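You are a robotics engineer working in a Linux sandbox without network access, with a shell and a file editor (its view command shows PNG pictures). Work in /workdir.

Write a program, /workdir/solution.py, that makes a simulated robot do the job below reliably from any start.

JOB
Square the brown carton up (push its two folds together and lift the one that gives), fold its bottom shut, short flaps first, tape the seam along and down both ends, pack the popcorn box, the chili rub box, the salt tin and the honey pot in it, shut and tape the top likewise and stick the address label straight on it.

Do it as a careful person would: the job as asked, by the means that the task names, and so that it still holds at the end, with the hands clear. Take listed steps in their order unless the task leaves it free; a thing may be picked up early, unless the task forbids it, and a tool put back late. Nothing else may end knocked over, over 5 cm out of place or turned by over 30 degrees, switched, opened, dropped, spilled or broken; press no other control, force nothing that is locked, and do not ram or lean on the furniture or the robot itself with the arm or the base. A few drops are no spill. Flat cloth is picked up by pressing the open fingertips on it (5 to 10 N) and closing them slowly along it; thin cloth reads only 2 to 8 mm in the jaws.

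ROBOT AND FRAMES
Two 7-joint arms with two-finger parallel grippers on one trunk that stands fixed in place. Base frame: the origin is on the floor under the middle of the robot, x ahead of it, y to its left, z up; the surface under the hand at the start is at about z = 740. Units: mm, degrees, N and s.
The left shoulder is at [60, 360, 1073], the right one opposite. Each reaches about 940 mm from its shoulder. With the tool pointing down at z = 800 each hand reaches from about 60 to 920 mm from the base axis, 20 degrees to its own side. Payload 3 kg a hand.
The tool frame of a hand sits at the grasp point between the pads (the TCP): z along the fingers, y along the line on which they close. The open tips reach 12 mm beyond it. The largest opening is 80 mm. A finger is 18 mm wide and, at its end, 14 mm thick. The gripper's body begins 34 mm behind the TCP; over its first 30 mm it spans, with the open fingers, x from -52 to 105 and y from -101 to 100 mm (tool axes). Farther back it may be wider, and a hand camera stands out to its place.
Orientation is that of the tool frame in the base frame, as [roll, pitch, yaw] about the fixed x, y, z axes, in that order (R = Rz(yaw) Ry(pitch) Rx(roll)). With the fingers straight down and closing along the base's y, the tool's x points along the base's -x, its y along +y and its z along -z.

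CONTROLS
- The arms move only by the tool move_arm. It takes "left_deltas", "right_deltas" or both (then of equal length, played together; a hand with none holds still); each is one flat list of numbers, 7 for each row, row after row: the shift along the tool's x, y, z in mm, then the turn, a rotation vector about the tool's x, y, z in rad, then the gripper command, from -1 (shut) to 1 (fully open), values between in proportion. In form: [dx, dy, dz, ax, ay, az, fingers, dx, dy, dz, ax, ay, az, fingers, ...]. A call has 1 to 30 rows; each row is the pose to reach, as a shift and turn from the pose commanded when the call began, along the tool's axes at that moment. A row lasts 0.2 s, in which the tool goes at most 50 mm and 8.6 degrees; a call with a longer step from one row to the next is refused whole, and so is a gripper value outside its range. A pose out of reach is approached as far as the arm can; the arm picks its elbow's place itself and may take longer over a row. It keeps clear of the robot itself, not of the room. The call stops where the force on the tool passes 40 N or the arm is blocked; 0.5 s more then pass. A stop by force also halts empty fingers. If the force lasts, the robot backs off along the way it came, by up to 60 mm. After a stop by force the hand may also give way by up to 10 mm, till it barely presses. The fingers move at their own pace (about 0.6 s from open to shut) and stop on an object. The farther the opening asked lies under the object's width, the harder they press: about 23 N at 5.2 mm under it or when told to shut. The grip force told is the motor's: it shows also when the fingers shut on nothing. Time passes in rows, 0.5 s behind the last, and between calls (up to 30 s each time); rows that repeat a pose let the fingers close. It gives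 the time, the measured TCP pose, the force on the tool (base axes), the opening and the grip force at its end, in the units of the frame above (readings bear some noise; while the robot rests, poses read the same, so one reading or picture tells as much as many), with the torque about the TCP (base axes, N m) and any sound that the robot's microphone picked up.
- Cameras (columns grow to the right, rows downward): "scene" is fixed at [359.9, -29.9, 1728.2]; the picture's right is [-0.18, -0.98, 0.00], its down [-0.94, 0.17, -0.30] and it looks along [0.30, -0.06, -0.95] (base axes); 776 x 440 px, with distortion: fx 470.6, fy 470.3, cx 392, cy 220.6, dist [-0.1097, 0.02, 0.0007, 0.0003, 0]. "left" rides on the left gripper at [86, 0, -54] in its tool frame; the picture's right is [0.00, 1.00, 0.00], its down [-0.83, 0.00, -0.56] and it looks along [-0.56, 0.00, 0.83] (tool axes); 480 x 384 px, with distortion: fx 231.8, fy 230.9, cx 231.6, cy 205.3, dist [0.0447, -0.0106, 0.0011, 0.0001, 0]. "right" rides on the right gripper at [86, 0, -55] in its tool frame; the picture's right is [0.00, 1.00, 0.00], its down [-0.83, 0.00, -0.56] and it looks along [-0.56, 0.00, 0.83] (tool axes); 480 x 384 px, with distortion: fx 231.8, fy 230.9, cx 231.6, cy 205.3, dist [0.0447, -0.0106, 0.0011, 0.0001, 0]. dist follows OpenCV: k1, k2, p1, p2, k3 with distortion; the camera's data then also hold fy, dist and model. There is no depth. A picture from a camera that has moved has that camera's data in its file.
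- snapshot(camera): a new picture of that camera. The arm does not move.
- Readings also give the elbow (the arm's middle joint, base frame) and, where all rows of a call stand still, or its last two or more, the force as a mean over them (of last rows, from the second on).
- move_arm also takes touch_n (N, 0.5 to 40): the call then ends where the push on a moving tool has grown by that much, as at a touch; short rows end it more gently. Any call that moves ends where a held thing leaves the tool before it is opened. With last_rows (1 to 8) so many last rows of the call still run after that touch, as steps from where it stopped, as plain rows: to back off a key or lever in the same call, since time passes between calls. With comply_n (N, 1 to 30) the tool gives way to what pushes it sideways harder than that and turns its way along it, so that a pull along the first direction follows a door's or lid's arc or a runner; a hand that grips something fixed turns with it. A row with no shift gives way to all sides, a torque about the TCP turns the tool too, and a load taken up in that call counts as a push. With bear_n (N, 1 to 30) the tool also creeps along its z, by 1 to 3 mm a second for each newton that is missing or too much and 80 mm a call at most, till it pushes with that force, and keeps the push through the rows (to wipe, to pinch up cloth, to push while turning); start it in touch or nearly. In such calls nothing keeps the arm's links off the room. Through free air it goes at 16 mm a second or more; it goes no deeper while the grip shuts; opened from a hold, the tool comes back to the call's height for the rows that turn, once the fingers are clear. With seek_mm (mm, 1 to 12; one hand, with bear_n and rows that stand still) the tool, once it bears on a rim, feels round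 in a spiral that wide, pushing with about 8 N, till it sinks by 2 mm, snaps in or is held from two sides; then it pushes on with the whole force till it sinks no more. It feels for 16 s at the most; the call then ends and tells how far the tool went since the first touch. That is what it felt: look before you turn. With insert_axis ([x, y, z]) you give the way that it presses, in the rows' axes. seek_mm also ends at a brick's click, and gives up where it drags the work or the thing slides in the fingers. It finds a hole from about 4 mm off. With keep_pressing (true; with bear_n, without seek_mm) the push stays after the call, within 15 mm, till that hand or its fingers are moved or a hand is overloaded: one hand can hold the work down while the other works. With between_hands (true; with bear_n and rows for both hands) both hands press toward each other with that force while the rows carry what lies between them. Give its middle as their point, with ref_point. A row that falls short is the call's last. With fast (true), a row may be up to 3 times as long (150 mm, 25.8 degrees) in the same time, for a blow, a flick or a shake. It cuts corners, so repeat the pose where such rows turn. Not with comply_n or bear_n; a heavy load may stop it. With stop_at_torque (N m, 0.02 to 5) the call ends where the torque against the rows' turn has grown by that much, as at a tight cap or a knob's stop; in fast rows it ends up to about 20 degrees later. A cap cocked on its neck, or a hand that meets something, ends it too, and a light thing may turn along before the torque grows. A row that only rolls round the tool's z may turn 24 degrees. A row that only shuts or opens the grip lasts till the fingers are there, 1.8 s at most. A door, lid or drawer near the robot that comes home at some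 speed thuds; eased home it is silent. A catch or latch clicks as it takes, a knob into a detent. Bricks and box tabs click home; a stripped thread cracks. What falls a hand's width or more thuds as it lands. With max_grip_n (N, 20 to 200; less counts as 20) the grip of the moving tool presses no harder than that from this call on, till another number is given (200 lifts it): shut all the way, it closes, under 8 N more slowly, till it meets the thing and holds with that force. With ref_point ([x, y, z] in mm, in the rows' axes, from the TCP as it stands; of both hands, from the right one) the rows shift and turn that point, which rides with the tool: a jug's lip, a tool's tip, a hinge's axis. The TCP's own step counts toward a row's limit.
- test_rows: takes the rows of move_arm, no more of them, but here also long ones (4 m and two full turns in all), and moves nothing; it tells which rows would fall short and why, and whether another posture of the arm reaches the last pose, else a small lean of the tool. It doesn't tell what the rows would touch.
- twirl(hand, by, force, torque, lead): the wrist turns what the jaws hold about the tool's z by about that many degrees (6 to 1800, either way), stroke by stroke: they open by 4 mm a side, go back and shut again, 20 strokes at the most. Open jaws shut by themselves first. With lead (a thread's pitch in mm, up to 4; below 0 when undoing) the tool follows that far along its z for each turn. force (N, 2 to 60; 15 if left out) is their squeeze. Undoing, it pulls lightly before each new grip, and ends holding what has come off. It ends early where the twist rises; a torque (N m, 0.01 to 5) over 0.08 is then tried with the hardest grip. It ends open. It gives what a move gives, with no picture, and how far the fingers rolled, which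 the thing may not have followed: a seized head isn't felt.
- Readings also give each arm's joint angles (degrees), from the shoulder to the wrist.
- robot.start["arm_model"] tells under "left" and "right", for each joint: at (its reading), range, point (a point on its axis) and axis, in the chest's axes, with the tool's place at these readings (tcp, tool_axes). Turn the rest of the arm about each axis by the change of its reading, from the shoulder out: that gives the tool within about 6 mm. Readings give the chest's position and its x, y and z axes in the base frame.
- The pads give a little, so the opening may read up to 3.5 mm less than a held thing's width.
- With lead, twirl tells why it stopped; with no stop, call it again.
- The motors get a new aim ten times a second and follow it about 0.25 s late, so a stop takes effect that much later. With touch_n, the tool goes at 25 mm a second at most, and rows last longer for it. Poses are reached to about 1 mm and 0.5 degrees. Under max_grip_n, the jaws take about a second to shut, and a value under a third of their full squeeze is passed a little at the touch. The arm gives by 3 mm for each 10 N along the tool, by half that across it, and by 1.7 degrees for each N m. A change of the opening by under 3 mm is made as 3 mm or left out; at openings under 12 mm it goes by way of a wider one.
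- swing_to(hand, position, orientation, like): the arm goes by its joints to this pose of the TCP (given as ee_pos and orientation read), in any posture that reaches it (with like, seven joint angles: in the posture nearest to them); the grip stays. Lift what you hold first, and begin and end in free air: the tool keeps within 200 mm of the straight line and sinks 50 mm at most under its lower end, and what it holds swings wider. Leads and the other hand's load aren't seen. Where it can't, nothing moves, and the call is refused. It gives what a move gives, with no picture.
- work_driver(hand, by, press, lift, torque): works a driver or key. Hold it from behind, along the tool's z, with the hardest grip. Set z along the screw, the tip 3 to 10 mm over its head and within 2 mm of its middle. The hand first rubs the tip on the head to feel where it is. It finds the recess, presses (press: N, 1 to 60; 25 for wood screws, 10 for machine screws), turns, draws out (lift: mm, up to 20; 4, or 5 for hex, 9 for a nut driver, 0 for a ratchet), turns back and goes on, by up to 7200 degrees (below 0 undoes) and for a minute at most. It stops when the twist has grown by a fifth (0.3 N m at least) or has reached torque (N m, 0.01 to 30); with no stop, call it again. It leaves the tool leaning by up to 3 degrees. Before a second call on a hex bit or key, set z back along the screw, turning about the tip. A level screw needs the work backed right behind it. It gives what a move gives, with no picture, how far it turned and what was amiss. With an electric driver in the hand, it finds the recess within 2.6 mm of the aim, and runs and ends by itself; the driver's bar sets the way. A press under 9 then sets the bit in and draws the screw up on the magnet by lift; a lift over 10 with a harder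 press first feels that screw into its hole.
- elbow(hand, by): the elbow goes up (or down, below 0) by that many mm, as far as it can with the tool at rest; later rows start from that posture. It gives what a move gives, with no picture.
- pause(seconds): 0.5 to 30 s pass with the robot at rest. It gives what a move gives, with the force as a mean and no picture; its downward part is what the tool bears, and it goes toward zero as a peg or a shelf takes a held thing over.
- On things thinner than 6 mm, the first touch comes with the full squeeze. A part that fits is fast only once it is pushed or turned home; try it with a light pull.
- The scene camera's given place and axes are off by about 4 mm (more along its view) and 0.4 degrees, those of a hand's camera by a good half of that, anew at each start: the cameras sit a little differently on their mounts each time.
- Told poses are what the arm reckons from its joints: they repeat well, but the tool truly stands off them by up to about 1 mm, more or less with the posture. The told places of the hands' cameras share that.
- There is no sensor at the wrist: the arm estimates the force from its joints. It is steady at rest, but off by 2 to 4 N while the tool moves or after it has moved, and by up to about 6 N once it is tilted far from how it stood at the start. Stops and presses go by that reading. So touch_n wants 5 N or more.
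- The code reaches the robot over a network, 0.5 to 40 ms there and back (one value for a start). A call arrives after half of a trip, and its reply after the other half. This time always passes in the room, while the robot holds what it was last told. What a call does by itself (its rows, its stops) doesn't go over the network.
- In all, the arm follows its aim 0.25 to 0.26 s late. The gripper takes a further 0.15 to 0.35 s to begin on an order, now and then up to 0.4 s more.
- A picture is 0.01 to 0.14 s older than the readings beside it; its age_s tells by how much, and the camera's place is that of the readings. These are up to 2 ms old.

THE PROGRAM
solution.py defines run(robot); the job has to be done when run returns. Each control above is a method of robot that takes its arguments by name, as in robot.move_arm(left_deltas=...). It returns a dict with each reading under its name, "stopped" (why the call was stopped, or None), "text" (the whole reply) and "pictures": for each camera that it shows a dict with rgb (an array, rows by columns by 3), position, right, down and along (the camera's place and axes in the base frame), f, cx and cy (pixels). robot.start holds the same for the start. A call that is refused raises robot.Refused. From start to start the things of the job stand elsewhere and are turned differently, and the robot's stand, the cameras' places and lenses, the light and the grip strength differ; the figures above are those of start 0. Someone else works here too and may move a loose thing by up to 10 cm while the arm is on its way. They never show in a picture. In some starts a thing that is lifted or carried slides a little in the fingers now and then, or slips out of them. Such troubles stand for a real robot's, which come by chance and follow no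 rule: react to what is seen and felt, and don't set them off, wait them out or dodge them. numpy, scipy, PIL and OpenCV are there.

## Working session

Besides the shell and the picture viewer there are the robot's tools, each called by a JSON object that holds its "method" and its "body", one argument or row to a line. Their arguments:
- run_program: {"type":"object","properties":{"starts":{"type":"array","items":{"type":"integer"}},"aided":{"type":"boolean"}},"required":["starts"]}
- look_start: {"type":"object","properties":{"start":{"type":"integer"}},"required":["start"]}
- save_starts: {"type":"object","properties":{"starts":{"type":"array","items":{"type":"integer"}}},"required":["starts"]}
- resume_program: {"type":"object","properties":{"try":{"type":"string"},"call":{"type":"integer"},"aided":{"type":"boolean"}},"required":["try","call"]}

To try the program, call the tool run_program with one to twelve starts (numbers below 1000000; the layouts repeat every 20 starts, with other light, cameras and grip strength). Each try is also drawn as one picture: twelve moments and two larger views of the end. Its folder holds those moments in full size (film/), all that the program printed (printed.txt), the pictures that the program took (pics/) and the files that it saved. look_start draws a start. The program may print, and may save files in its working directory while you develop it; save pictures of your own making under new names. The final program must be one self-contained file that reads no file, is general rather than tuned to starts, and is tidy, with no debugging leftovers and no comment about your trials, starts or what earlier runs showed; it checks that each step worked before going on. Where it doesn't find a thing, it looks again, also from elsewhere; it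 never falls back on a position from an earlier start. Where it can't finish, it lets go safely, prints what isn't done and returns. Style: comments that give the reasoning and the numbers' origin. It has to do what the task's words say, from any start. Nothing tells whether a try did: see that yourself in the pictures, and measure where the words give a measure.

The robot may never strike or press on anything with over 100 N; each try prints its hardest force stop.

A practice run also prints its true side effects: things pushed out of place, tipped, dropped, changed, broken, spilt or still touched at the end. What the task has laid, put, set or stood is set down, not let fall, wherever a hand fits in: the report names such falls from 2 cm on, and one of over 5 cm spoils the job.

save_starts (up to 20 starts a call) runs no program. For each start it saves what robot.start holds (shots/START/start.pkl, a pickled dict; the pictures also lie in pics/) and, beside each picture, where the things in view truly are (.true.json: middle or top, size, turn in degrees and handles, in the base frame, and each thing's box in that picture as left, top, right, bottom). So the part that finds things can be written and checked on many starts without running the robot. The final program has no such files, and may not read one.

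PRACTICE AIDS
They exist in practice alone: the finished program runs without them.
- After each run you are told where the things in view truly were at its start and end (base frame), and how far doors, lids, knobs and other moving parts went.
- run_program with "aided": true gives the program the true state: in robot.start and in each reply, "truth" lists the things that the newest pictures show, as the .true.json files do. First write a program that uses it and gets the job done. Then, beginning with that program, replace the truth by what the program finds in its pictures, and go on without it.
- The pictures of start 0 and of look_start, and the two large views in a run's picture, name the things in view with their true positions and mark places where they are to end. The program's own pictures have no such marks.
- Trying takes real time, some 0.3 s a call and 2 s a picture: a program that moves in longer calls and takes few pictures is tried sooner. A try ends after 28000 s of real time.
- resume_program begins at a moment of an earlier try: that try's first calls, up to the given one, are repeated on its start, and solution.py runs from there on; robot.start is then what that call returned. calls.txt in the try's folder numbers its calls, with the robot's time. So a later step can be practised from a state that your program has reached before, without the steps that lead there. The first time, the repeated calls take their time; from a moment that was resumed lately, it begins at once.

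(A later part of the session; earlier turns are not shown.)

```bash
cd /workdir && sed -n 1,400p src/c_job.py
```

```text
# ---------------------------------------------------------------------------- places
# The table's near edge is at x = 480 and the leaflet's stand at x = 870; the label's feeder and the
# goods stand left of y = -30. With its fingers down a hand reaches about 800 mm from its shoulder.
LEFT_SHOULDER = np.array([60.0, 360.0])
SQUARING = Sleeve(np.array([560.0, -203.0]), -60.0, 2.0)  # each hand reaches its fold, and the ring has room
# Standing, the carton is as near to the left arm as the table's edge and the feeder allow.
STAND_AT, PACK_AT, TAPE_AT = np.array([595.0, -215.0]), np.array([600.0, -240.0]), np.array([602.0, -215.0])
FOLD_HEADING = 55.0  # each arm reaches one short flap, and the left one reaches inside
TAPE_HEADING = 10.0  # the right arm reaches the far end with the gun
FLIP_AT = np.array([620.0, -340.0])  # hands that lie level beside the carton clear the feeder
CLEAR_OF_GOODS = np.array([600.0, -420.0])
GUN_REST = Thing(np.array([585.0, -712.0]), 0.0)  # right of all that the carton and the hands sweep
GUN_HIGH = {"right": (np.array([520.0, -560.0, 1100.0]), DOWN)}
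GUN_LYING, GUN_CARRIED = TABLE + 29, TABLE + 75  # heights of the handle's middle; the roll is 58 thick
ROLLER = (-180.5, -32.5, 0)  # the axis of the gun's roller (radius 12) in the frame of the hand that holds it
RIGHT_ASIDE = {"right": (np.array([600.0, -560.0, 1050.0]), leaning(-Y, 0))}
REST = {"right": (RIGHT_ASIDE["right"], (-21, 6, 0, 114, 0, 60, -110)),
        "left": ((np.array([540.0, 50.0, 1100.0]), leaning(Y, 0)), (-20, 10, 0, 115, 0, 55, -105))}
# The hand with its camera is 202 by 161 and only just fits the carton, with its jaws along the seam.
# So the goods go in one row across the middle: the boxes side by side, the cans on top of them.
# grip_offset (toward the camera) and grip_depth place the TCP on the good. The leans are what the
# arm needs to reach; `across` is the TCP's place right of the seam, `floor` what the good rests on.
Packing = namedtuple("Packing", "grip_offset grip_depth pick_lean place_lean across floor")
PACKING = {"popcorn box": Packing(-4, 8, 12, 22, 38, TABLE + 7), "chili rub box": Packing(11, 7, 18, 21, 7, TABLE + 7),
           "salt tin": Packing(0, 12, 15, 20, 42, TABLE + 45), "honey pot": Packing(0, 12, 12, 12, -8, TABLE + 39)}


class Seam:
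    """Poses for taping. `along` runs from the far end (-110) to the near one (110), the way that the
    gun goes, and `up` from the top of the shut flaps."""

    def __init__(self, box):
        self.top, self.run, self.left = point(box.centre, box.rim + 2), -level(box.heading), level(box.heading + 90)
        self.roller, self.sag = np.array(ROLLER, float), 0

    def hold_both(self, along, up):
        """One finger of the open left hand on each flap, the wrist leaning away from the gun."""
        axes = frame(-Z * cs(20) - self.run * sn(20), self.run)
        return {"left": placed(OUTER_EDGE, self.top + self.run * along + Z * up, axes)}

    def hold_side(self, up, outward=0):
        """Both fingers on the left flap near its crease, beside the gun's way."""
        where = self.top + self.left * (60 + outward) + self.run * outward + Z * up
        return {"left": placed(OUTER_EDGE, where, leaning(self.left, 30))}

    def gun(self, along, up, tilt, aside=0):
        """The roller's axis there, the handle leaning by `tilt` from upright the way it goes."""
        axes = frame(self.left, Z * cs(tilt) + self.run * sn(tilt))
        where, axes = placed(self.roller, self.top + self.run * along - self.left * aside + Z * up, axes)
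        return {"right": (where, axes @ turned(Y, -self.sag))}


def seek(look):
    """Calls look(offset) for one viewpoint after the other till it finds the thing."""
    for offset in ((0, 0), (-40, -70), (50, 60), (80, -100), (-50, 110)):
        found = look(np.array(offset, float))
        if found:
            return found
    return None


# ---------------------------------------------------------------------------- the job
class Job:
    def __init__(self, robot):
        self.arms = Arms(robot)
        self.sight = Sight(robot, self.arms)
        # Where to look first: the carton lies ahead of the robot and the gun on its right.
        self.sleeve = Sleeve(np.array([660.0, -90.0]), -97.0, 2.0)
        self.gun = Thing(np.array([620.0, -570.0]), 0.0)
        self.box = self.gun_home = self.views = None
        self.gun_held = self.taped = self.label_carried = False
        self.good_held = self.good_lost_at = None
        self.missed_grips = 0

    # ------------------------------------------------------------------ looking
    def watch(self, target):
        """Views from both hands, one on each side of the target, which between them see all four
        walls. It also turns both elbows outward, so that the arms keep clear of each other."""
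        to_shoulder = point(LEFT_SHOULDER, target[2]) - target - 135 * Y
        target = target + unit(to_shoulder) * max(0, np.linalg.norm(to_shoulder) - 775)
        with suppress(OutOfReach):
            self.arms.go({hand: (target + 135 * side + 290 * Z, leaning(side, 12)) for hand, side in sides(Y)},
                         jaws={"left": 80, "right": 80})
        for hand, wanted in (("left", 42), ("right", -40)):
            joints = self.arms.joints(hand)
            if abs(joints[0] - wanted) > 15:  # joints 1 and 3, turned against each other, move only the elbow
                like = joints + (wanted - joints[0]) * np.array([1, 0, -1, 0, 0, 0, 0])
                self.arms.swing(hand, self.arms.aim[hand], like)
        self.views = [self.sight.view(hand) for hand in HANDS]
        return self.views

    def see_sleeve(self, **change):
        expected = self.sleeve._replace(**change)
        middle = Z * (TABLE + 75 * sn(expected.ring)) + level(expected.yaw) * (110 + 75 * cs(expected.ring))
        sleeve = seek(lambda by: self.sight.sleeve(self.watch(point(expected.fold + by, 0) + middle),
                                                   expected._replace(fold=expected.fold + by)))
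        check(sleeve, "the carton is not to be seen")
        self.sleeve = sleeve
        return sleeve

    def see_box(self, **change):
        expected = self.box._replace(**change)
        box = seek(lambda by: self.sight.box(self.watch(point(expected.centre + by, expected.rim + 10)),
                                             expected._replace(centre=expected.centre + by)))
        check(box, "the carton is not to be seen")
        self.box = box
        return box

    def see_thing(self, hand, viewpoint, find, expected):
        def look(by):
            with suppress(OutOfReach):
                self.arms.go({hand: (viewpoint[0] + point(by, 0), viewpoint[1])}, jaws={hand: 80})
            self.views = [self.sight.view(hand)]
            return find(self.views, expected._replace(xy=expected.xy + by))

        return seek(look)

    # ------------------------------------------------------------------ the tape gun
    @staticmethod
    def at_gun(place, z):
        return {"right": (point(place.xy, z), leaning(-level(place.yaw), 0))}

    def see_gun(self):
        gun = self.see_thing("right", (point(self.gun.xy, 1000), DOWN), self.sight.gun, self.gun)
        check(gun, "the tape gun is not to be seen")
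        self.gun = gun._replace(yaw=(gun.yaw + 180) % 360 - 180)
        return self.gun

    def take_gun(self):
        """Looks once more from close by, and takes it by its handle, which is 22 thick."""
        arms = self.arms
        arms.go(self.at_gun(self.gun, 1000), self.at_gun(self.gun, 870), jaws={"right": 60})
        gun = self.sight.gun([self.sight.view("right")], self.gun)
        check(gun and np.linalg.norm(gun.xy - self.gun.xy) < 25, "the tape gun is no longer under the hand")
        arms.go(self.at_gun(gun, 820), step=15)
        check(not arms.go(self.at_gun(gun, GUN_LYING), step=5, touch_n=8), "the fingers have met something at the gun")
        check(17 < arms.grip("right", 0) < 26, "the tape gun's handle is not in the jaws")
        self.gun, self.gun_held = gun, True
        arms.go(self.at_gun(gun, GUN_CARRIED), step=20)

    def lay_gun(self, place):
        arms = self.arms
        height = min(1000, arms.aim["right"][0][2])
        arms.go(self.at_gun(place, height), self.at_gun(place, GUN_LYING + 16), step=25)
        arms.go(self.at_gun(place, GUN_LYING), step=5)
        arms.grip("right", 60)
        self.gun, self.gun_held = place, False
        arms.shift(right=140 * Z)

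    def move_gun(self, place):
        """Sees to it that the gun lies there. Where it is first seen is its home."""
        for _ in range(3):
            gun = self.see_gun()
            self.gun_home = self.gun_home or gun
            if np.linalg.norm(gun.xy - place.xy) < 15 and abs(gun.yaw - place.yaw) < 8:
                return
            self.take_gun()
            self.arms.go(self.at_gun(place._replace(yaw=gun.yaw), GUN_CARRIED), step=25)
            self.lay_gun(place)
        raise Trouble("the tape gun does not stay where it is laid")

    # ------------------------------------------------------------------ squaring up
    def drag_sleeve(self):
        """Slides the flat carton, 370 long and 7 to 12 high, under the tips of both hands. They
        hold card much better than the table does, so 7 N on each is enough."""
        arms, sleeve = self.arms, self.sleeve
        middle = point(sleeve.fold, TABLE) + 180 * level(sleeve.yaw)
        goal = point(SQUARING.fold, TABLE) + 180 * level(SQUARING.yaw)

        def both(k, up):
            u = level(sleeve.yaw + (SQUARING.yaw - sleeve.yaw) * k)
            centre, near = middle + (goal - middle) * k + Z * up, np.cross(u, Z)
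            return {"left": placed(INNER_EDGE, centre - 110 * u + 35 * near + 9.5 * Z, reaching(-45, 12)),
                    "right": placed(OUTER_EDGE, centre + 150 * u + 12.5 * Z, leaning(level(-110), 5))}

        arms.go(both(0, 60), jaws={"left": 0, "right": 0})
        up = arms.feel(lambda up: both(0, up), (10, -1, -2.5, -4, -5.5, -7),
                       lambda: (arms.force("left") + arms.force("right"))[2] / 2, 7)
        check(up is not None, "the flat carton is not under the fingers")
        arms.go(*[both(k / 6, up) for k in range(1, 7)], step=12, turn=3)
        arms.go(both(1, 120))

    def pop_sleeve(self):
        """Pushes the folds together with the upright sides of the fingers. At 25 N the right fold
        sticks to them and can be lifted on its arc, while the squeeze is eased."""
        arms, sleeve = self.arms, self.sleeve
        u, fold = level(sleeve.yaw), point(sleeve.fold, TABLE)

        def both(ring, squeeze, up=0, up_left=0):
            far = fold + u * (221 + 150 * cs(ring) - squeeze) + Z * (2 + 150 * (sn(ring) - sn(2)) + up)
            return {"left": placed(INNER_EDGE, fold + u * (squeeze - 1) + Z * (1.5 + up_left), leaning(-u, 0)),
                    "right": placed(OUTER_EDGE, far, leaning(-u, 0))}

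        arms.go(both(2, -15, 120, 120), jaws={"left": 50, "right": 50})
        arms.go(both(2, -15, 16, 16), step=20)
        arms.go(both(2, -15), step=4)
        squeeze = arms.feel(lambda s: both(2, s), (-6, *range(4, 28, 2)),
                            lambda: (arms.force("right") - arms.force("left")) @ u / 2, 25)
        check(squeeze is not None, "the folds give no resistance")
        arms.go(*[both(ring, squeeze * k, -3) for ring, k in
                  ((5, 1), (10, 0.93), (20, 0.6), (30, 0.33), (40, 0.2), (47, 0.13))], rows=3)
        arms.go(both(30, 0), both(15, -4), both(10, -20), both(10, -20, 100, 100), rows=2)

    def overbend_sleeve(self):
        """The left fingers stop the left fold while the right fold, cradled between the open right
        fingers, is led on to 130 degrees (the ring ends at 135). From there it springs back to about 80."""
        arms, sleeve = self.arms, self.sleeve
        u, fold = level(sleeve.yaw), point(sleeve.fold, TABLE)

        def stop(ring, inward, up=0):
            inward += min(0, 70 * cs(ring) / sn(ring) - 26.5)  # the hand's body gives way to the rising wall
            return {"left": placed(INNER_EDGE, fold + u * (inward - 1) + Z * (6.2 + up), leaning(-u, 15))}

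        def cradle(ring, outward, up=0):
            axes = frame(-u * sn(12) - Z * cs(12), np.cross(u, Z))
            drop = 80 * sn(12)  # the outer finger hangs so far below the one that lies on the upper wall
            along = 221 + 150 * cs(ring) + outward + np.clip(-drop * cs(ring) / sn(ring), 0, 10)
            return {"right": placed((0, -40, 12), fold + u * along + Z * (7 + 150 * sn(ring) - drop + up), axes)}

        first = max(12, sleeve.ring - 3)
        arms.go({**stop(first, -12, 100), **cradle(first, 15, 100)}, jaws={"left": 50, "right": 80})
        arms.go({**stop(first, -12, 1), **cradle(first, 15)}, step=15)
        arms.go({**stop(first, 2), **cradle(first, -2, 1)}, step=3)
        arms.go(*[{**stop(ring, 2), **cradle(ring, -2, 1)} for ring in np.linspace(first, 92, 22)])
        # Past upright, the right hand presses the carton on the table, and the left one makes room.
        arms.go(cradle(92, -2, -8), step=2)
        arms.go(stop(92, -10, 15), step=8)
        arms.go(stop(92, -20, 80), stop(92, -60, 140), stop(92, -200, 250))
        arms.go(*[cradle(ring, -2, -8) for ring in np.linspace(92, 130, 14)])
        arms.wait(4)
        arms.go(*[cradle(ring, 0, up) for ring, up in ((125, -6), (115, -6), (105, -4), (95, 0), (85, 6), (75, 15))],
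                rows=2)
        arms.go(cradle(75, 30, 100))

    def stand_sleeve(self):
        """The bottom faces the robot. Takes its right short flap, tips the carton up over the edges
        of its top flaps and tows it round. Squeezing it instead would shear the loose ring."""
        arms, sleeve = self.arms, self.sleeve
        u, away = level(sleeve.yaw), level(sleeve.yaw + 90)
        wall = u * cs(sleeve.ring) + Z * sn(sleeve.ring)
        centre = point(sleeve.fold, TABLE + 2) + 110 * u + 75 * wall
        pinch = centre + 110 * u - 109 * away  # 17 in from the flap's edge
        axes = frame(away * sn(65) - wall * cs(65), -away - wall)  # so the hand clears the table before and after
        arms.go({"left": (np.array([520.0, 100.0, 1120.0]), leaning(Y, 0)),
                 "right": (pinch - 70 * axes[:, 2] + 200 * Z, axes)}, jaws={"right": 40})
        arms.go({"right": (pinch - 70 * axes[:, 2] + 40 * Z, axes)}, {"right": (pinch - 45 * axes[:, 2], axes)})
        arms.go({"right": (pinch, axes)}, step=12)
        check(1 < arms.grip("right", 0) < 7, "the flap is not in the jaws")

        def tipping(tilt, xy):
            turn = turned(-u, tilt)
            height = (75 * sn(sleeve.ring) + 3) * cs(tilt) + 129 * sn(tilt) + 1  # the lowest edge skims the table
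            return {"right": (point(xy, TABLE + height) + turn @ (pinch - centre), turn @ axes)}

        upright = np.array([620.0, -280.0])
        arms.go(*[tipping(90 * k, centre[:2] + (upright - centre[:2]) * k) for k in np.linspace(0, 1, 16)[1:]])
        start, upright_axes = arms.aim["right"]
        yaw = FOLD_HEADING - 180 - sleeve.yaw

        def towed(k):  # standing free, the ring settles at about 78 degrees
            at = point(upright + (STAND_AT - upright) * k, start[2]) + 111.5 * level(sleeve.yaw + yaw * k)
            return {"right": (at, turned(Z, (yaw + 78 - sleeve.ring) * k) @ upright_axes)}

        arms.go(*[towed(k) for k in np.linspace(0, 1, 13)[1:]])
        self.box = Box(STAND_AT, FOLD_HEADING, -12.0, (0, 0), (0, 0), True)
        arms.grip("right", 40)
        arms.shift(right=-60 * arms.aim["right"][1][:, 2] + 40 * Z)

    # ------------------------------------------------------------------ flaps
    def fold_short_flaps(self):
        """One finger of each hand leads its flap down into the carton, to 150 degrees. Held there
        for 12 s the flaps stay level, and between the long walls they keep the carton square."""
        arms, box = self.arms, self.box
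        centre, across = point(box.centre, box.rim - 4), level(box.heading + 90)

        def both(inward, up, lean):
            station = {}
            for hand, end in sides(level(box.heading)):
                axes = frame(-end * sn(lean) - Z * cs(lean), across)
                finger = (0, -40 * np.sign(axes[:, 1] @ end), 12)
                station[hand] = placed(finger, centre + end * (109 - inward) + Z * up, axes)
            return station

        arms.go(both(-30, 130, 20), jaws={"left": 80, "right": 80})
        arms.go(both(-30, 40, 20), step=20)
        arms.go(*[both(*at) for at in ((5, 38, 20), (25, 28, 20), (32, 12, 18), (32, 0, 15), (26, -26, 8),
                                       (17, -36, 6))], rows=3)
        arms.wait(12)
        arms.go(both(26, -26, 8), both(32, 0, 15), both(32, 45, 20), both(10, 130, 20), rows=2)

    def push_long_flaps(self, angle, lean, outward=0, up=0):
        """The fingers' sides on the flaps' free edges, at this angle or, if more, at a flap's own."""
        box, station = self.box, {}
        for (hand, side), flap in zip(sides(level(box.heading + 90)), box.long_flaps):
            at = max(angle, min(flap, 0))
            edge = point(box.centre, box.rim) + side * (78.5 - 76 * sn(at) + outward) + Z * (76 * cs(at) + up)
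            station[hand] = placed((-9, 0, -6), edge, leaning(side, lean))
        return station

    def press_long_flaps(self, inward, up):
        """The fingertips so far from the creases. Leaning by 40 degrees, the hands clear each other."""
        box = self.box
        return {hand: placed(INNER_EDGE, point(box.centre, box.rim + up) + side * (77 - inward), leaning(side, 40))
                for hand, side in sides(level(box.heading + 90))}

    def raise_long_flaps(self):
        """Brings flaps that hang out to 35 degrees past upright, from where they spring upright."""
        arms, push, press = self.arms, self.push_long_flaps, self.press_long_flaps
        arms.go(push(-90, 20, 18, 80), jaws={"left": 80, "right": 80})
        arms.go(push(-90, 20, 18), step=15)
        arms.go(push(-70, 20), push(-55, 22), push(-40, 26), push(-20, 32), press(10, 55), press(32, 45), rows=3)
        arms.wait(3)
        arms.go(press(-30, 60), press(-50, 130), rows=2)

    def fold_long_flaps(self):
        """The short flaps keep these from being overbent. Held shut for 8 s they stay over half
        shut, which lets one hand press both of them down from above."""
        arms, push, press = self.arms, self.push_long_flaps, self.press_long_flaps
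        arms.go(push(-90, 32, 20, 70), jaws={"left": 80, "right": 80})
        arms.go(push(-90, 32, 20), step=15)
        arms.go(*[press(*at) for at in ((10, 55), (28, 47), (42, 35), (50, 24), (52, 17), (52, 9))], rows=3)
        arms.wait(8)
        arms.go(press(30, 40), press(-30, 60), press(-40, 130), rows=2)

    def splay_long_flaps(self):
        """Holds the long flaps out at their end stop of 120 degrees, so that they stay at about 70
        and leave room for the wrist that packs."""
        arms, box = self.arms, self.box
        centre = point(box.centre, box.rim)

        def both(angle, up=0):
            station = {}
            for hand, side in sides(level(box.heading + 90)):
                axes = leaning(side, 20)
                inner = -side * cs(angle) + Z * sn(angle)
                on_flap = centre + 77 * side + 55 * (side * sn(angle) + Z * cs(angle))
                station[hand] = placed(TIP, on_flap + inner * (1.5 + 9 * abs(inner @ axes[:, 0])) + Z * up, axes)
            return station

        arms.go(both(0, 90), jaws={"left": 80, "right": 80})
        arms.go(both(-22, 50), both(-22), rows=4)
        arms.go(*[both(angle) for angle in (*range(0, 124, 15), 124)], rows=2)
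        arms.wait(8)
        arms.go(both(110), both(90), both(60, 10), both(60, 110), rows=2)

    # ------------------------------------------------------------------ moving the carton
    def flip_box(self):
        """Squeezes the carton between the fingertips with 13 N and rolls it over with both wrists.
        The tips hold only within 15 degrees of square on the wall, hence leans of 75 to 105."""
        arms, box = self.arms, self.box

        def both(xy, heading, up, half, lean, roll=0):
            # The tips press 25 below the walls' middle (869), so that the hands clear the table afterwards.
            across = level(heading + 90)
            turn, edge = turned(across, roll), np.sign(90.001 - lean)
            return {hand: placed((-9 * edge, 0, 12), point(xy, 869 + up) + side * half + turn @ Z * (9 * edge - 25),
                                 turn @ leaning(side, lean)) for hand, side in sides(across)}

        # First it is slid to the right, to make room for the left hand beside the feeder.
        across = level(box.heading + 90)
        here = (box.centre + across[:2] * min(0, (FLIP_AT - box.centre) @ across[:2] + 20), box.heading)
        arms.go(both(box.centre, box.heading, 130, 110, 40), jaws={"left": 80, "right": 80})
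        arms.go(both(box.centre, box.heading, 35, 95, 40), both(box.centre, box.heading, 35, 80, 40), step=30)
        arms.go(both(*here, 35, 80, 40), step=15)
        arms.go(both(*here, 25, 92, 45), both(*here, 0, 92, 75))
        half = arms.feel(lambda half: both(*here, 0, half, 75), (85, 77, 75, 73, 71, 69, 67),
                         lambda: (arms.force("left") - arms.force("right")) @ across / 2, 13)
        check(half is not None, "the carton is not between the hands")
        # Lifted by 90, its corners and flaps clear the table as it rolls.
        arms.go(*[both(here[0] + (FLIP_AT - here[0]) * k, box.heading * (1 - k), 90 * min(1, 2 * k), half,
                       75 + 15 * max(0, 2 * k - 1)) for k in np.linspace(0, 1, 11)[1:]])
        arms.go(*[both(FLIP_AT, 0, 90, half, 90, roll) for roll in np.linspace(0, 180, 27)[1:]])
        self.box, self.taped = Box(FLIP_AT, 0.0, 0.0, (0, 0), (0, 0), False), False
        # With no flaps under it, it now stands 76 lower.
        arms.go(*[both(FLIP_AT, 0, 90 - 70 * k, half, 90 + 15 * k, 180) for k in np.linspace(0, 1, 6)[1:]])
        arms.go(both(FLIP_AT, 0, -66, half, 105, 180), step=18)
        arms.go(both(FLIP_AT, 0, -76, half, 105, 180), step=3)
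        arms.go(both(FLIP_AT, 0, -76, 100, 105, 180), step=4)
        arms.go(both(FLIP_AT, 0, 10, 135, 105, 180))
        arms.go({hand: (point(FLIP_AT, 1040) + 230 * side, leaning(-X, 0)) for hand, side in sides(Y)})

    def pull_box(self, goal, heading):
        """Slides the carton by an upright flap: the right one or, if that hangs out, the near one."""
        arms, box = self.arms, self.box
        side, distance = (-90, 77) if box.long_flaps[1] > -25 else (180, 112)

        def hand(k, up=0):
            outward = box.heading + (heading - box.heading) * k + side
            centre = point(box.centre + (goal - box.centre) * k, box.rim + 60 + up)
            return {"right": (centre + distance * level(outward), leaning(level(outward - 90), 0))}

        arms.go({"left": (arms.aim["left"][0] + 120 * Y, arms.aim["left"][1]), **hand(0, 90)}, jaws={"right": 80})
        arms.go(hand(0), step=20)
        check(1 < arms.grip("right", 0) < 7, "the flap is not in the jaws")
        arms.go(*[hand(k / 12) for k in range(1, 13)])
        self.box = box._replace(centre=goal, heading=heading)
        arms.grip("right", 60)
        arms.go(hand(1, 90))
```

```bash
cd /workdir && sed -n 400,770p src/c_job.py
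```

```text
        arms.go(hand(1, 90))

    # ------------------------------------------------------------------ taping
    # The roller touches an end wall at along = 122 either way, and the top at up = 12. Each leg of
    # tape goes 50 down its end, nearly half the wall, as the leaflet shows.
    def stick_tape(self, seam):
        """The tape sticks from about 4.5 N on. Across the gun's handle that is all that a weak grip
        bears before the jaws are pried open; they resist a quick push more. So the far leg is laid
        in three short strokes, each begun with such a push. Tape that sticks is heard to unwind."""
        arms, gun = self.arms, seam.gun

        def carried(where, tail, pitch):
            return {"right": placed(ROLLER, np.array(where, float), reaching(tail, pitch))}

        # The gun is stood on its head close above the table, over free ground.
        arms.go(carried((720, -700, GUN_CARRIED), 150, 0), carried((600, -560, 800), 120, 50),
                carried((560, -420, 810), 100, 90))
        seam.sag = self.sight.gun_sag()
        arms.go(gun(-146, -47, 6, 125), gun(-143, -47, -4), step=35)
        arms.sounds.clear()
        for up in (-47, -35, -23):
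            arms.go(gun(-133, up, -10), step=8)
            arms.go(gun(-105, up, -10))
            arms.go(gun(-105, up + 12, -10), step=4)
        check("rip" in arms.sounds, "the tape does not stick to the carton's end")
        # A roller that is pressed into a corner jams, so it goes round with a few mm to spare.
        arms.go(gun(-119, -8, -10), gun(-123, 5, -10), gun(-121, 14, -10), gun(-113, 20, -5), rows=3)

    def run_tape(self, seam):
        """Rolls along the top with 7 N or more. Once the tape holds the flaps, at the middle, the
        left hand gets out of the gun's way and goes on holding the carton from the side."""
        arms, gun = self.arms, seam.gun
        press = arms.feel(lambda up: gun(-104, up, 0), (22, 18, 15, 12, 9, 7, 5, 3), lambda: arms.force("right")[2], 7)
        check(press is not None, "the roller does not meet the carton's top")
        seam.roller[0] -= max(0, press - 9)  # an early touch tells how far the gun has slid out of the jaws
        press = min(press, 9)
        arms.go(gun(8, press, 0), step=6)
        self.box = self.box._replace(long_flaps=(90, 90))
        arms.go(seam.hold_both(85, 20), step=6)
        arms.go(seam.hold_both(150, 100), seam.hold_side(80, 60), seam.hold_side(25))
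        held = arms.feel(seam.hold_side, (15, -6, -9, -11, -13, -15, -17), lambda: arms.force("left")[2], 16)
        check(held is not None, "the left hand does not meet the carton's top")
        arms.go(*[gun(along, press + up, tilt) for along, up, tilt in (
            (40, 0, 5), (60, 0, 10), (80, 2, 10), (100, 3, 10), (112, 4, 15), (122, 4, 15))],
            gun(132, 6, 30), gun(134, -5, 55), gun(131, -10, 88), rows=3)

    def cut_tape(self, seam):
        """Rolls down the near end, with the handle level so that the push goes straight through it.
        Then the gun is tipped back till its blade, which meets the wall at a tilt of about 40, is
        heard to cut. If it has not, the tape parts as the gun is drawn off."""
        arms, gun = self.arms, seam.gun
        wall = arms.feel(lambda along: gun(along, -10, 88), (128, *range(123, 108, -1)),
                         lambda: arms.force("right") @ seam.run, 8)
        check(wall is not None, "the roller does not meet the carton's near end")
        arms.go(gun(wall, -47, 88), step=4)
        arms.sounds.clear()
        arms.go(gun(wall + 3, -47, 50), step=4, turn=6)
        for along, tilt in ((2, 42), (0, 38), (-2, 34), (-4, 30), (-6, 26)):
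            arms.go(gun(wall + along, -47, tilt), step=4, turn=3)
            if "snap" in arms.sounds:
                break
        arms.go(gun(145, -47, tilt), gun(180, -40, 30), step=5)
        arms.go(gun(170, 90, 10))
        check("snap" in arms.sounds, "the tape is not cut")

    def see_tape(self):
        """Whether tape runs along the seam and, as seen from beyond each end, 35 or more down it."""
        arms, seam = self.arms, Seam(self.see_box())
        along = seam.top + np.outer(np.arange(-100, 101, 10), seam.run)
        on_top = any(view.shows_tape(along, seam.left) for view in self.views)
        above, ends = dict(arms.aim), dict(sides(seam.run))
        arms.go({hand: (seam.top + 200 * ends[hand] + 70 * side + 80 * Z, leaning(side, 12))
                 for hand, side in sides(seam.left)})
        legs = [self.sight.view(hand).shows_tape(seam.top + 110 * end - np.outer(range(15, 36, 5), Z), seam.left)
                for hand, end in ends.items()]
        arms.go(above)
        return on_top and all(legs)

    def tape_seam(self, gun_to):
        """The left hand holds flaps and carton down with 20 N against the roller's push and the tape's pull."""
        arms, seam = self.arms, Seam(self.box)
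        arms.go(seam.hold_both(85, 130))
        arms.go(seam.hold_both(85, 56), step=20)
        held = arms.feel(partial(seam.hold_both, 85), (50, *range(-9, -22, -2)), lambda: arms.force("left")[2], 20)
        check(held is not None, "the flaps are not under the left hand")
        self.take_gun()
        self.stick_tape(seam)
        self.run_tape(seam)
        self.cut_tape(seam)
        self.taped = True
        arms.go({"right": (np.array([520.0, -450.0, 1150.0]), frame(seam.left, Z)), **seam.hold_side(120)})
        arms.go(GUN_HIGH)
        self.lay_gun(gun_to)

    # ------------------------------------------------------------------ packing
    def see_good(self, name):
        """The search takes in the board, all within 100 of it, and the way to the carton."""
        self.arms.go(RIGHT_ASIDE)
        return self.see_thing("left", (np.array([705.0, 5.0, 990.0]), reaching(0, 15)),
                              lambda views, expected: self.sight.good(views, name, expected, 200),
                              Thing(np.array([755.0, 60.0]), 0.0))

    def take_good(self, name, far):
        """Looks again from close by and once more before the jaws shut, as it may be moved meanwhile."""
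        arms, how = self.arms, PACKING[name]

        def at(lying, up):
            away = lying.xy - LEFT_SHOULDER
            # The wrist turns from -55 to 125. A can is taken along the arm's line, or after a miss askew.
            yaw = (lying.yaw + 55) % 180 - 55
            if lying.good.form == "can":
                yaw = np.degrees(np.arctan2(away[1], away[0])) + (0, 40, -15)[self.missed_grips % 3]
            offset = min(how.grip_offset, lying.good.depth / 2 - 12)
            lean = max(how.pick_lean, (np.linalg.norm(away) - 785) / 4.2)  # each degree reaches 4.2 mm farther
            height = lying.floor + lying.good.height - how.grip_depth + up
            return {"left": (point(lying.xy, height) + offset * level(yaw), reaching(yaw, lean))}

        arms.go(at(far, 170), at(far, 75))
        lying = self.sight.good(self.views + [self.sight.view("left")], name, far, 24)
        check(lying, f"the {name} is no longer under the hand")
        arms.go(at(lying, 36), step=12)
        arms.go(at(lying, 0), step=5, touch_n=8)
        down = arms.pose("left")[0][2] < at(lying, 7)["left"][0][2]
        self.missed_grips += not down
        check(down, f"the fingers have met something at the {name}")
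        check(self.sight.still_there([self.sight.view("left")], lying), f"the {name} is not between the fingers")
        check(abs(arms.grip("left", 0) - lying.good.width + 1) < 4, f"the {name} is not in the jaws")
        self.good_held, self.missed_grips = at(lying, 0), 0
        arms.shift(left=(990 - arms.aim["left"][0][2]) * Z)
        return lying.good

    def stow_good(self, name, good):
        """Over the short flaps, which stand 920 high, and down till it is felt to rest. If it meets
        something on the way, it is tried again a little to the left."""
        arms, box, how = self.arms, self.box, PACKING[name]

        def in_box(underside, nudge=0):
            across = level(box.heading - 90) * (how.across + nudge)
            return {"left": (point(box.centre, underside + good.height - how.grip_depth) + across,
                             reaching(box.heading - 90, how.place_lean))}

        arms.go(in_box(955))
        for nudge in (0, -4):
            arms.go(in_box(box.rim + 22, nudge), step=15)
            if not arms.go(in_box(how.floor + 18, nudge), step=5, touch_n=8):
                check(arms.go(in_box(TABLE, nudge), step=2, touch_n=6), f"the {name} finds no rest in the carton")
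                break
        check(arms.pose("left")[0][2] + how.grip_depth < box.rim + 2, f"the {name} stands out of the carton")
        arms.grip("left", min(80, good.width + 16))
        self.good_held = None
        arms.go(in_box(955, nudge), step=20)

    def return_good(self):
        arms, (where, axes) = self.arms, self.good_held["left"]
        arms.shift(left=max(0, 990 - arms.aim["left"][0][2]) * Z)
        arms.go({"left": (point(where, 990), axes)}, {"left": (where + 20 * Z, axes)}, step=30)
        arms.go({"left": (where - 4 * Z, axes)}, step=2, touch_n=6)

    # ------------------------------------------------------------------ the label
    def carry_label(self):
        """The label, 114 by 76, juts out of its feeder toward the robot. It is taken by that end,
        peeled off upward and laid, free end first, on the left flap from the seam to the edge."""
        arms, box = self.arms, self.box
        arms.go(RIGHT_ASIDE)
        label = self.see_thing("left", (np.array([540.0, 110.0, 1010.0]), leaning(Y, 0)),
                               lambda views, expected: self.sight.label(views, expected, FEEDER),
                               Thing(np.array([530.0, 50.0]), 0.0))
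        check(label, "the label is not to be seen")
        slant = turned(Y, -max(0, -8 - label.yaw))  # the wrist comes no farther round than to -8 degrees

        def hand(origin, heading, along, up, tilt):
            """The fingers point along the heading, `tilt` below level, one over the other."""
            ahead = level(heading)
            axes = frame(ahead * cs(tilt) - Z * sn(tilt), level(heading + 90))
            return {"left": placed(TIP, origin + ahead * along + Z * up, axes @ slant.T)}

        end = point(label.xy, FEEDER) - 57 * level(label.yaw)
        arms.grip("left", 32)
        arms.swing("left", hand(end, label.yaw, -20, 140, 28)["left"], [50, 23, 0, 142, -125, 50, 75])
        arms.go(hand(end, label.yaw, -30, 50, 28))
        arms.go(hand(end, label.yaw, -22, 18, 28), step=15)
        arms.go(hand(end, label.yaw, 13, 7, 28), step=6)
        arms.grip("left", 0)
        arms.go(*[hand(end, label.yaw, *at, 28) for at in ((15, 15), (20, 35), (26, 60), (28, 90), (28, 150))], rows=4)
        # Its free end now hangs about 71 ahead of the tips and 70 below them, and sticks where it lands.
        spot = point(box.centre, box.rim + 2) + 36 * level(box.heading + 90)
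        arms.go(hand(spot, box.heading, -14, 130, 28))
        arms.go(*[hand(spot, box.heading, *at) for at in ((-14, 78, 28), (-14, 68, 28), (-26, 54, 32), (-34, 40, 38),
                                                          (-39, 30, 42), (-39, 22, 45))], step=4)
        # The lower finger is drawn out from under the glue along its own length.
        arms.grip("left", 16)
        self.label_carried = True
        arms.go(*[hand(spot, box.heading, along, up, 45) for along, up in ((-48, 25), (-58, 32), (-70, 42))], step=3)
        arms.go(hand(spot, box.heading, -90, 70, 45), hand(spot, box.heading, -90, 180, 45))
        arms.swing("left", *REST["left"])

    def see_label(self):
        box = self.see_box()
        return self.sight.label(self.views, Thing(box.centre, box.heading), box.rim + 2)

    def press_label(self, label):
        """Dabs it down at six places, with two fingers and 7 N."""
        arms, top, across = self.arms, point(label.xy, self.box.rim + 2), level(label.yaw + 90)

        def dab(aside, up):
            return {"left": placed(TIP, top + across * aside + Z * up, leaning(across, 0))}

        arms.go({**dab(0, 60), **RIGHT_ASIDE}, jaws={"left": 60})
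        arms.go(dab(0, 12), step=20)
        up = arms.feel(partial(dab, 0), (10, -3, -5, -7, -9), lambda: arms.force("left")[2], 7)
        check(up is not None, "the label is not under the fingers")
        for aside in (22, -22):
            arms.go(dab(0, 10), dab(aside, 10), dab(aside, up), dab(aside, up), dab(aside, 10), step=6)
        arms.go(dab(0, 120))

    # ------------------------------------------------------------------ the steps, each with its check
    # A step goes by the carton's state as last seen, so that it can be repeated after a failure.
    def place_sleeve(self):
        for _ in range(4):
            sleeve = self.see_sleeve()
            if np.linalg.norm(sleeve.fold - SQUARING.fold) < 12 and abs(sleeve.yaw - SQUARING.yaw) < 3.5:
                return
            self.drag_sleeve()
            self.sleeve = SQUARING
        raise Trouble("the flat carton does not follow the fingers")

    def square_up(self):
        if self.sleeve.ring < 8:
            self.place_sleeve()
            self.pop_sleeve()
            check(self.see_sleeve(ring=16).ring >= 8, "the carton has not opened")
        if self.sleeve.ring < 62:
            self.overbend_sleeve()
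            check(self.see_sleeve(ring=80).ring >= 62, "the carton has sprung back")

    def stand_up(self):
        if not self.box:
            self.stand_sleeve()
        self.see_box()

    def bring(self, goal, heading):
        for _ in range(3):
            if self.box.is_at(goal, heading):
                return
            self.pull_box(goal, heading)
            self.see_box()
        check(self.box.is_at(goal, heading), "the carton does not follow the hand")

    def shut_short_flaps(self):
        self.fold_short_flaps()
        check(min(self.see_box(skew=0, short_flaps=(90, 90)).short_flaps) > 83, "the short flaps stand up again")

    def shut_long_flaps(self):
        if min(self.box.long_flaps) < -30:
            self.raise_long_flaps()
            check(min(self.see_box(long_flaps=(0, 0)).long_flaps) > -30, "the long flaps hang out again")
        if max(self.box.long_flaps) < 25:
            self.bring(TAPE_AT, TAPE_HEADING)
        self.fold_long_flaps()
        check(min(self.see_box(long_flaps=(48, 48)).long_flaps) > 35, "the long flaps stand up again")

    def tape(self):
        if not self.taped:
            self.move_gun(GUN_REST)
            self.tape_seam(GUN_REST if self.box.bottom_up else self.gun_home)
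        self.taped = self.see_tape()
        check(self.taped, "the tape does not run along the seam and down both ends")

    def turn_over(self):
        if self.box.bottom_up:
            self.flip_box()
        self.see_box()

    def open_wide(self):
        self.bring(PACK_AT, FOLD_HEADING)
        self.splay_long_flaps()
        check(max(self.see_box(long_flaps=(-70, -70)).long_flaps) < -55, "the long flaps stand up again")

    def pack(self, name):
        lying, lost_at = self.see_good(name), self.good_lost_at
        if lost_at is None or self.box.gap(lying.xy if lying else lost_at) > 10:  # else it has slipped into the carton
            if lying and self.box.gap(lying.xy, overhang=75) < 125:  # the hand's body needs that much room
                self.bring(CLEAR_OF_GOODS, FOLD_HEADING)
                lying = self.see_good(name)
            check(lying, f"the {name} is not to be seen")
            good = self.take_good(name, lying)
            if not self.box.is_at(PACK_AT, FOLD_HEADING):
                self.pull_box(PACK_AT, FOLD_HEADING)
                self.arms.go(RIGHT_ASIDE)
            self.stow_good(name, good)
        self.good_lost_at = None

    def label(self):
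        if not self.label_carried:
            self.carry_label()
        label = self.see_label()
        self.label_carried = bool(label)
        check(label, "the label is not on the carton")
        self.press_label(label)
        label = self.see_label()
        check(label and abs(label.yaw - self.box.heading) < 8, "the label does not lie straight")

    # ------------------------------------------------------------------ all of it
    def let_go(self):
        """Sets down what is held, frees both hands and brings them to rest high over the table.
        What has slipped out is to be looked for under the hand."""
        arms = self.arms
        arms.settle()
        slipped = {hand: f"({hand} hand): the held thing left" in arms.now["text"] for hand in HANDS}
        with suppress(Trouble):
            if self.gun_held and not slipped["right"]:
                arms.shift(right=max(0, 1100 - arms.aim["right"][0][2]) * Z)
                arms.go(GUN_HIGH)
                self.lay_gun(GUN_REST)
            if self.good_held and not slipped["left"]:
                self.return_good()
                self.good_held = None
        if self.gun_held:
            self.gun = Thing(np.minimum(arms.aim["right"][0][:2], (640, -400)), 0.0)
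        if self.good_held:
            self.good_lost_at = arms.aim["left"][0][:2]
        self.gun_held, self.good_held = False, None
        with suppress(Trouble):
            arms.go(dict(arms.aim), rows=4, jaws={hand: min(80, arms.width(hand) + 20) for hand in HANDS})
        for hand in HANDS:
            with suppress(Trouble):  # a leaning hand first backs off along its fingers
                fingers = arms.aim[hand][1][:, 2]
                arms.shift(**{hand: 30 * Z if fingers[2] < -0.9 else 10 * Z - 40 * fingers})
        for hand in HANDS:
            with suppress(Trouble):
                arms.shift(**{hand: max(0, 1080 - arms.aim[hand][0][2]) * Z})
        for hand, (pose, like) in REST.items():
            with suppress(Trouble):
                arms.swing(hand, pose, like)

    def steps(self):
        def shut(end):
            return [(f"fold the {end}'s short flaps", self.shut_short_flaps),
                    (f"fold the {end}'s long flaps", self.shut_long_flaps), (f"tape the {end}", self.tape)]

        return [("lay the tape gun aside", partial(self.move_gun, GUN_REST)),
                ("square the carton up", self.square_up), ("stand it bottom up", self.stand_up), *shut("bottom"),
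                ("turn the carton over", self.turn_over), ("open its top wide", self.open_wide),
                *[(f"pack the {name}", partial(self.pack, name)) for name in PACKING],
                ("look at the packed carton", self.see_box), *shut("top"),
                ("put the tape gun back", lambda: self.move_gun(self.gun_home)), ("stick the label on", self.label)]

    def insist(self, name, step):
        """Gives a step five tries, with a fresh look at the carton before each new one."""
        for failures in range(5):
            try:
                if failures:
                    self.see_box() if self.box else self.see_sleeve()
                step()
                return True
            except Trouble as trouble:
                print(f"Trouble as I {name}: {trouble}")
                self.let_go()
        return False

    def run(self):
        steps = self.steps()
        for number, (name, step) in enumerate(steps):
            if not self.insist(name, step):
                print("Not done:", "; ".join(name for name, _ in steps[number:]))
                return
        print("The carton is packed, taped and labelled.")


def run(robot):
    Job(robot).run()
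```

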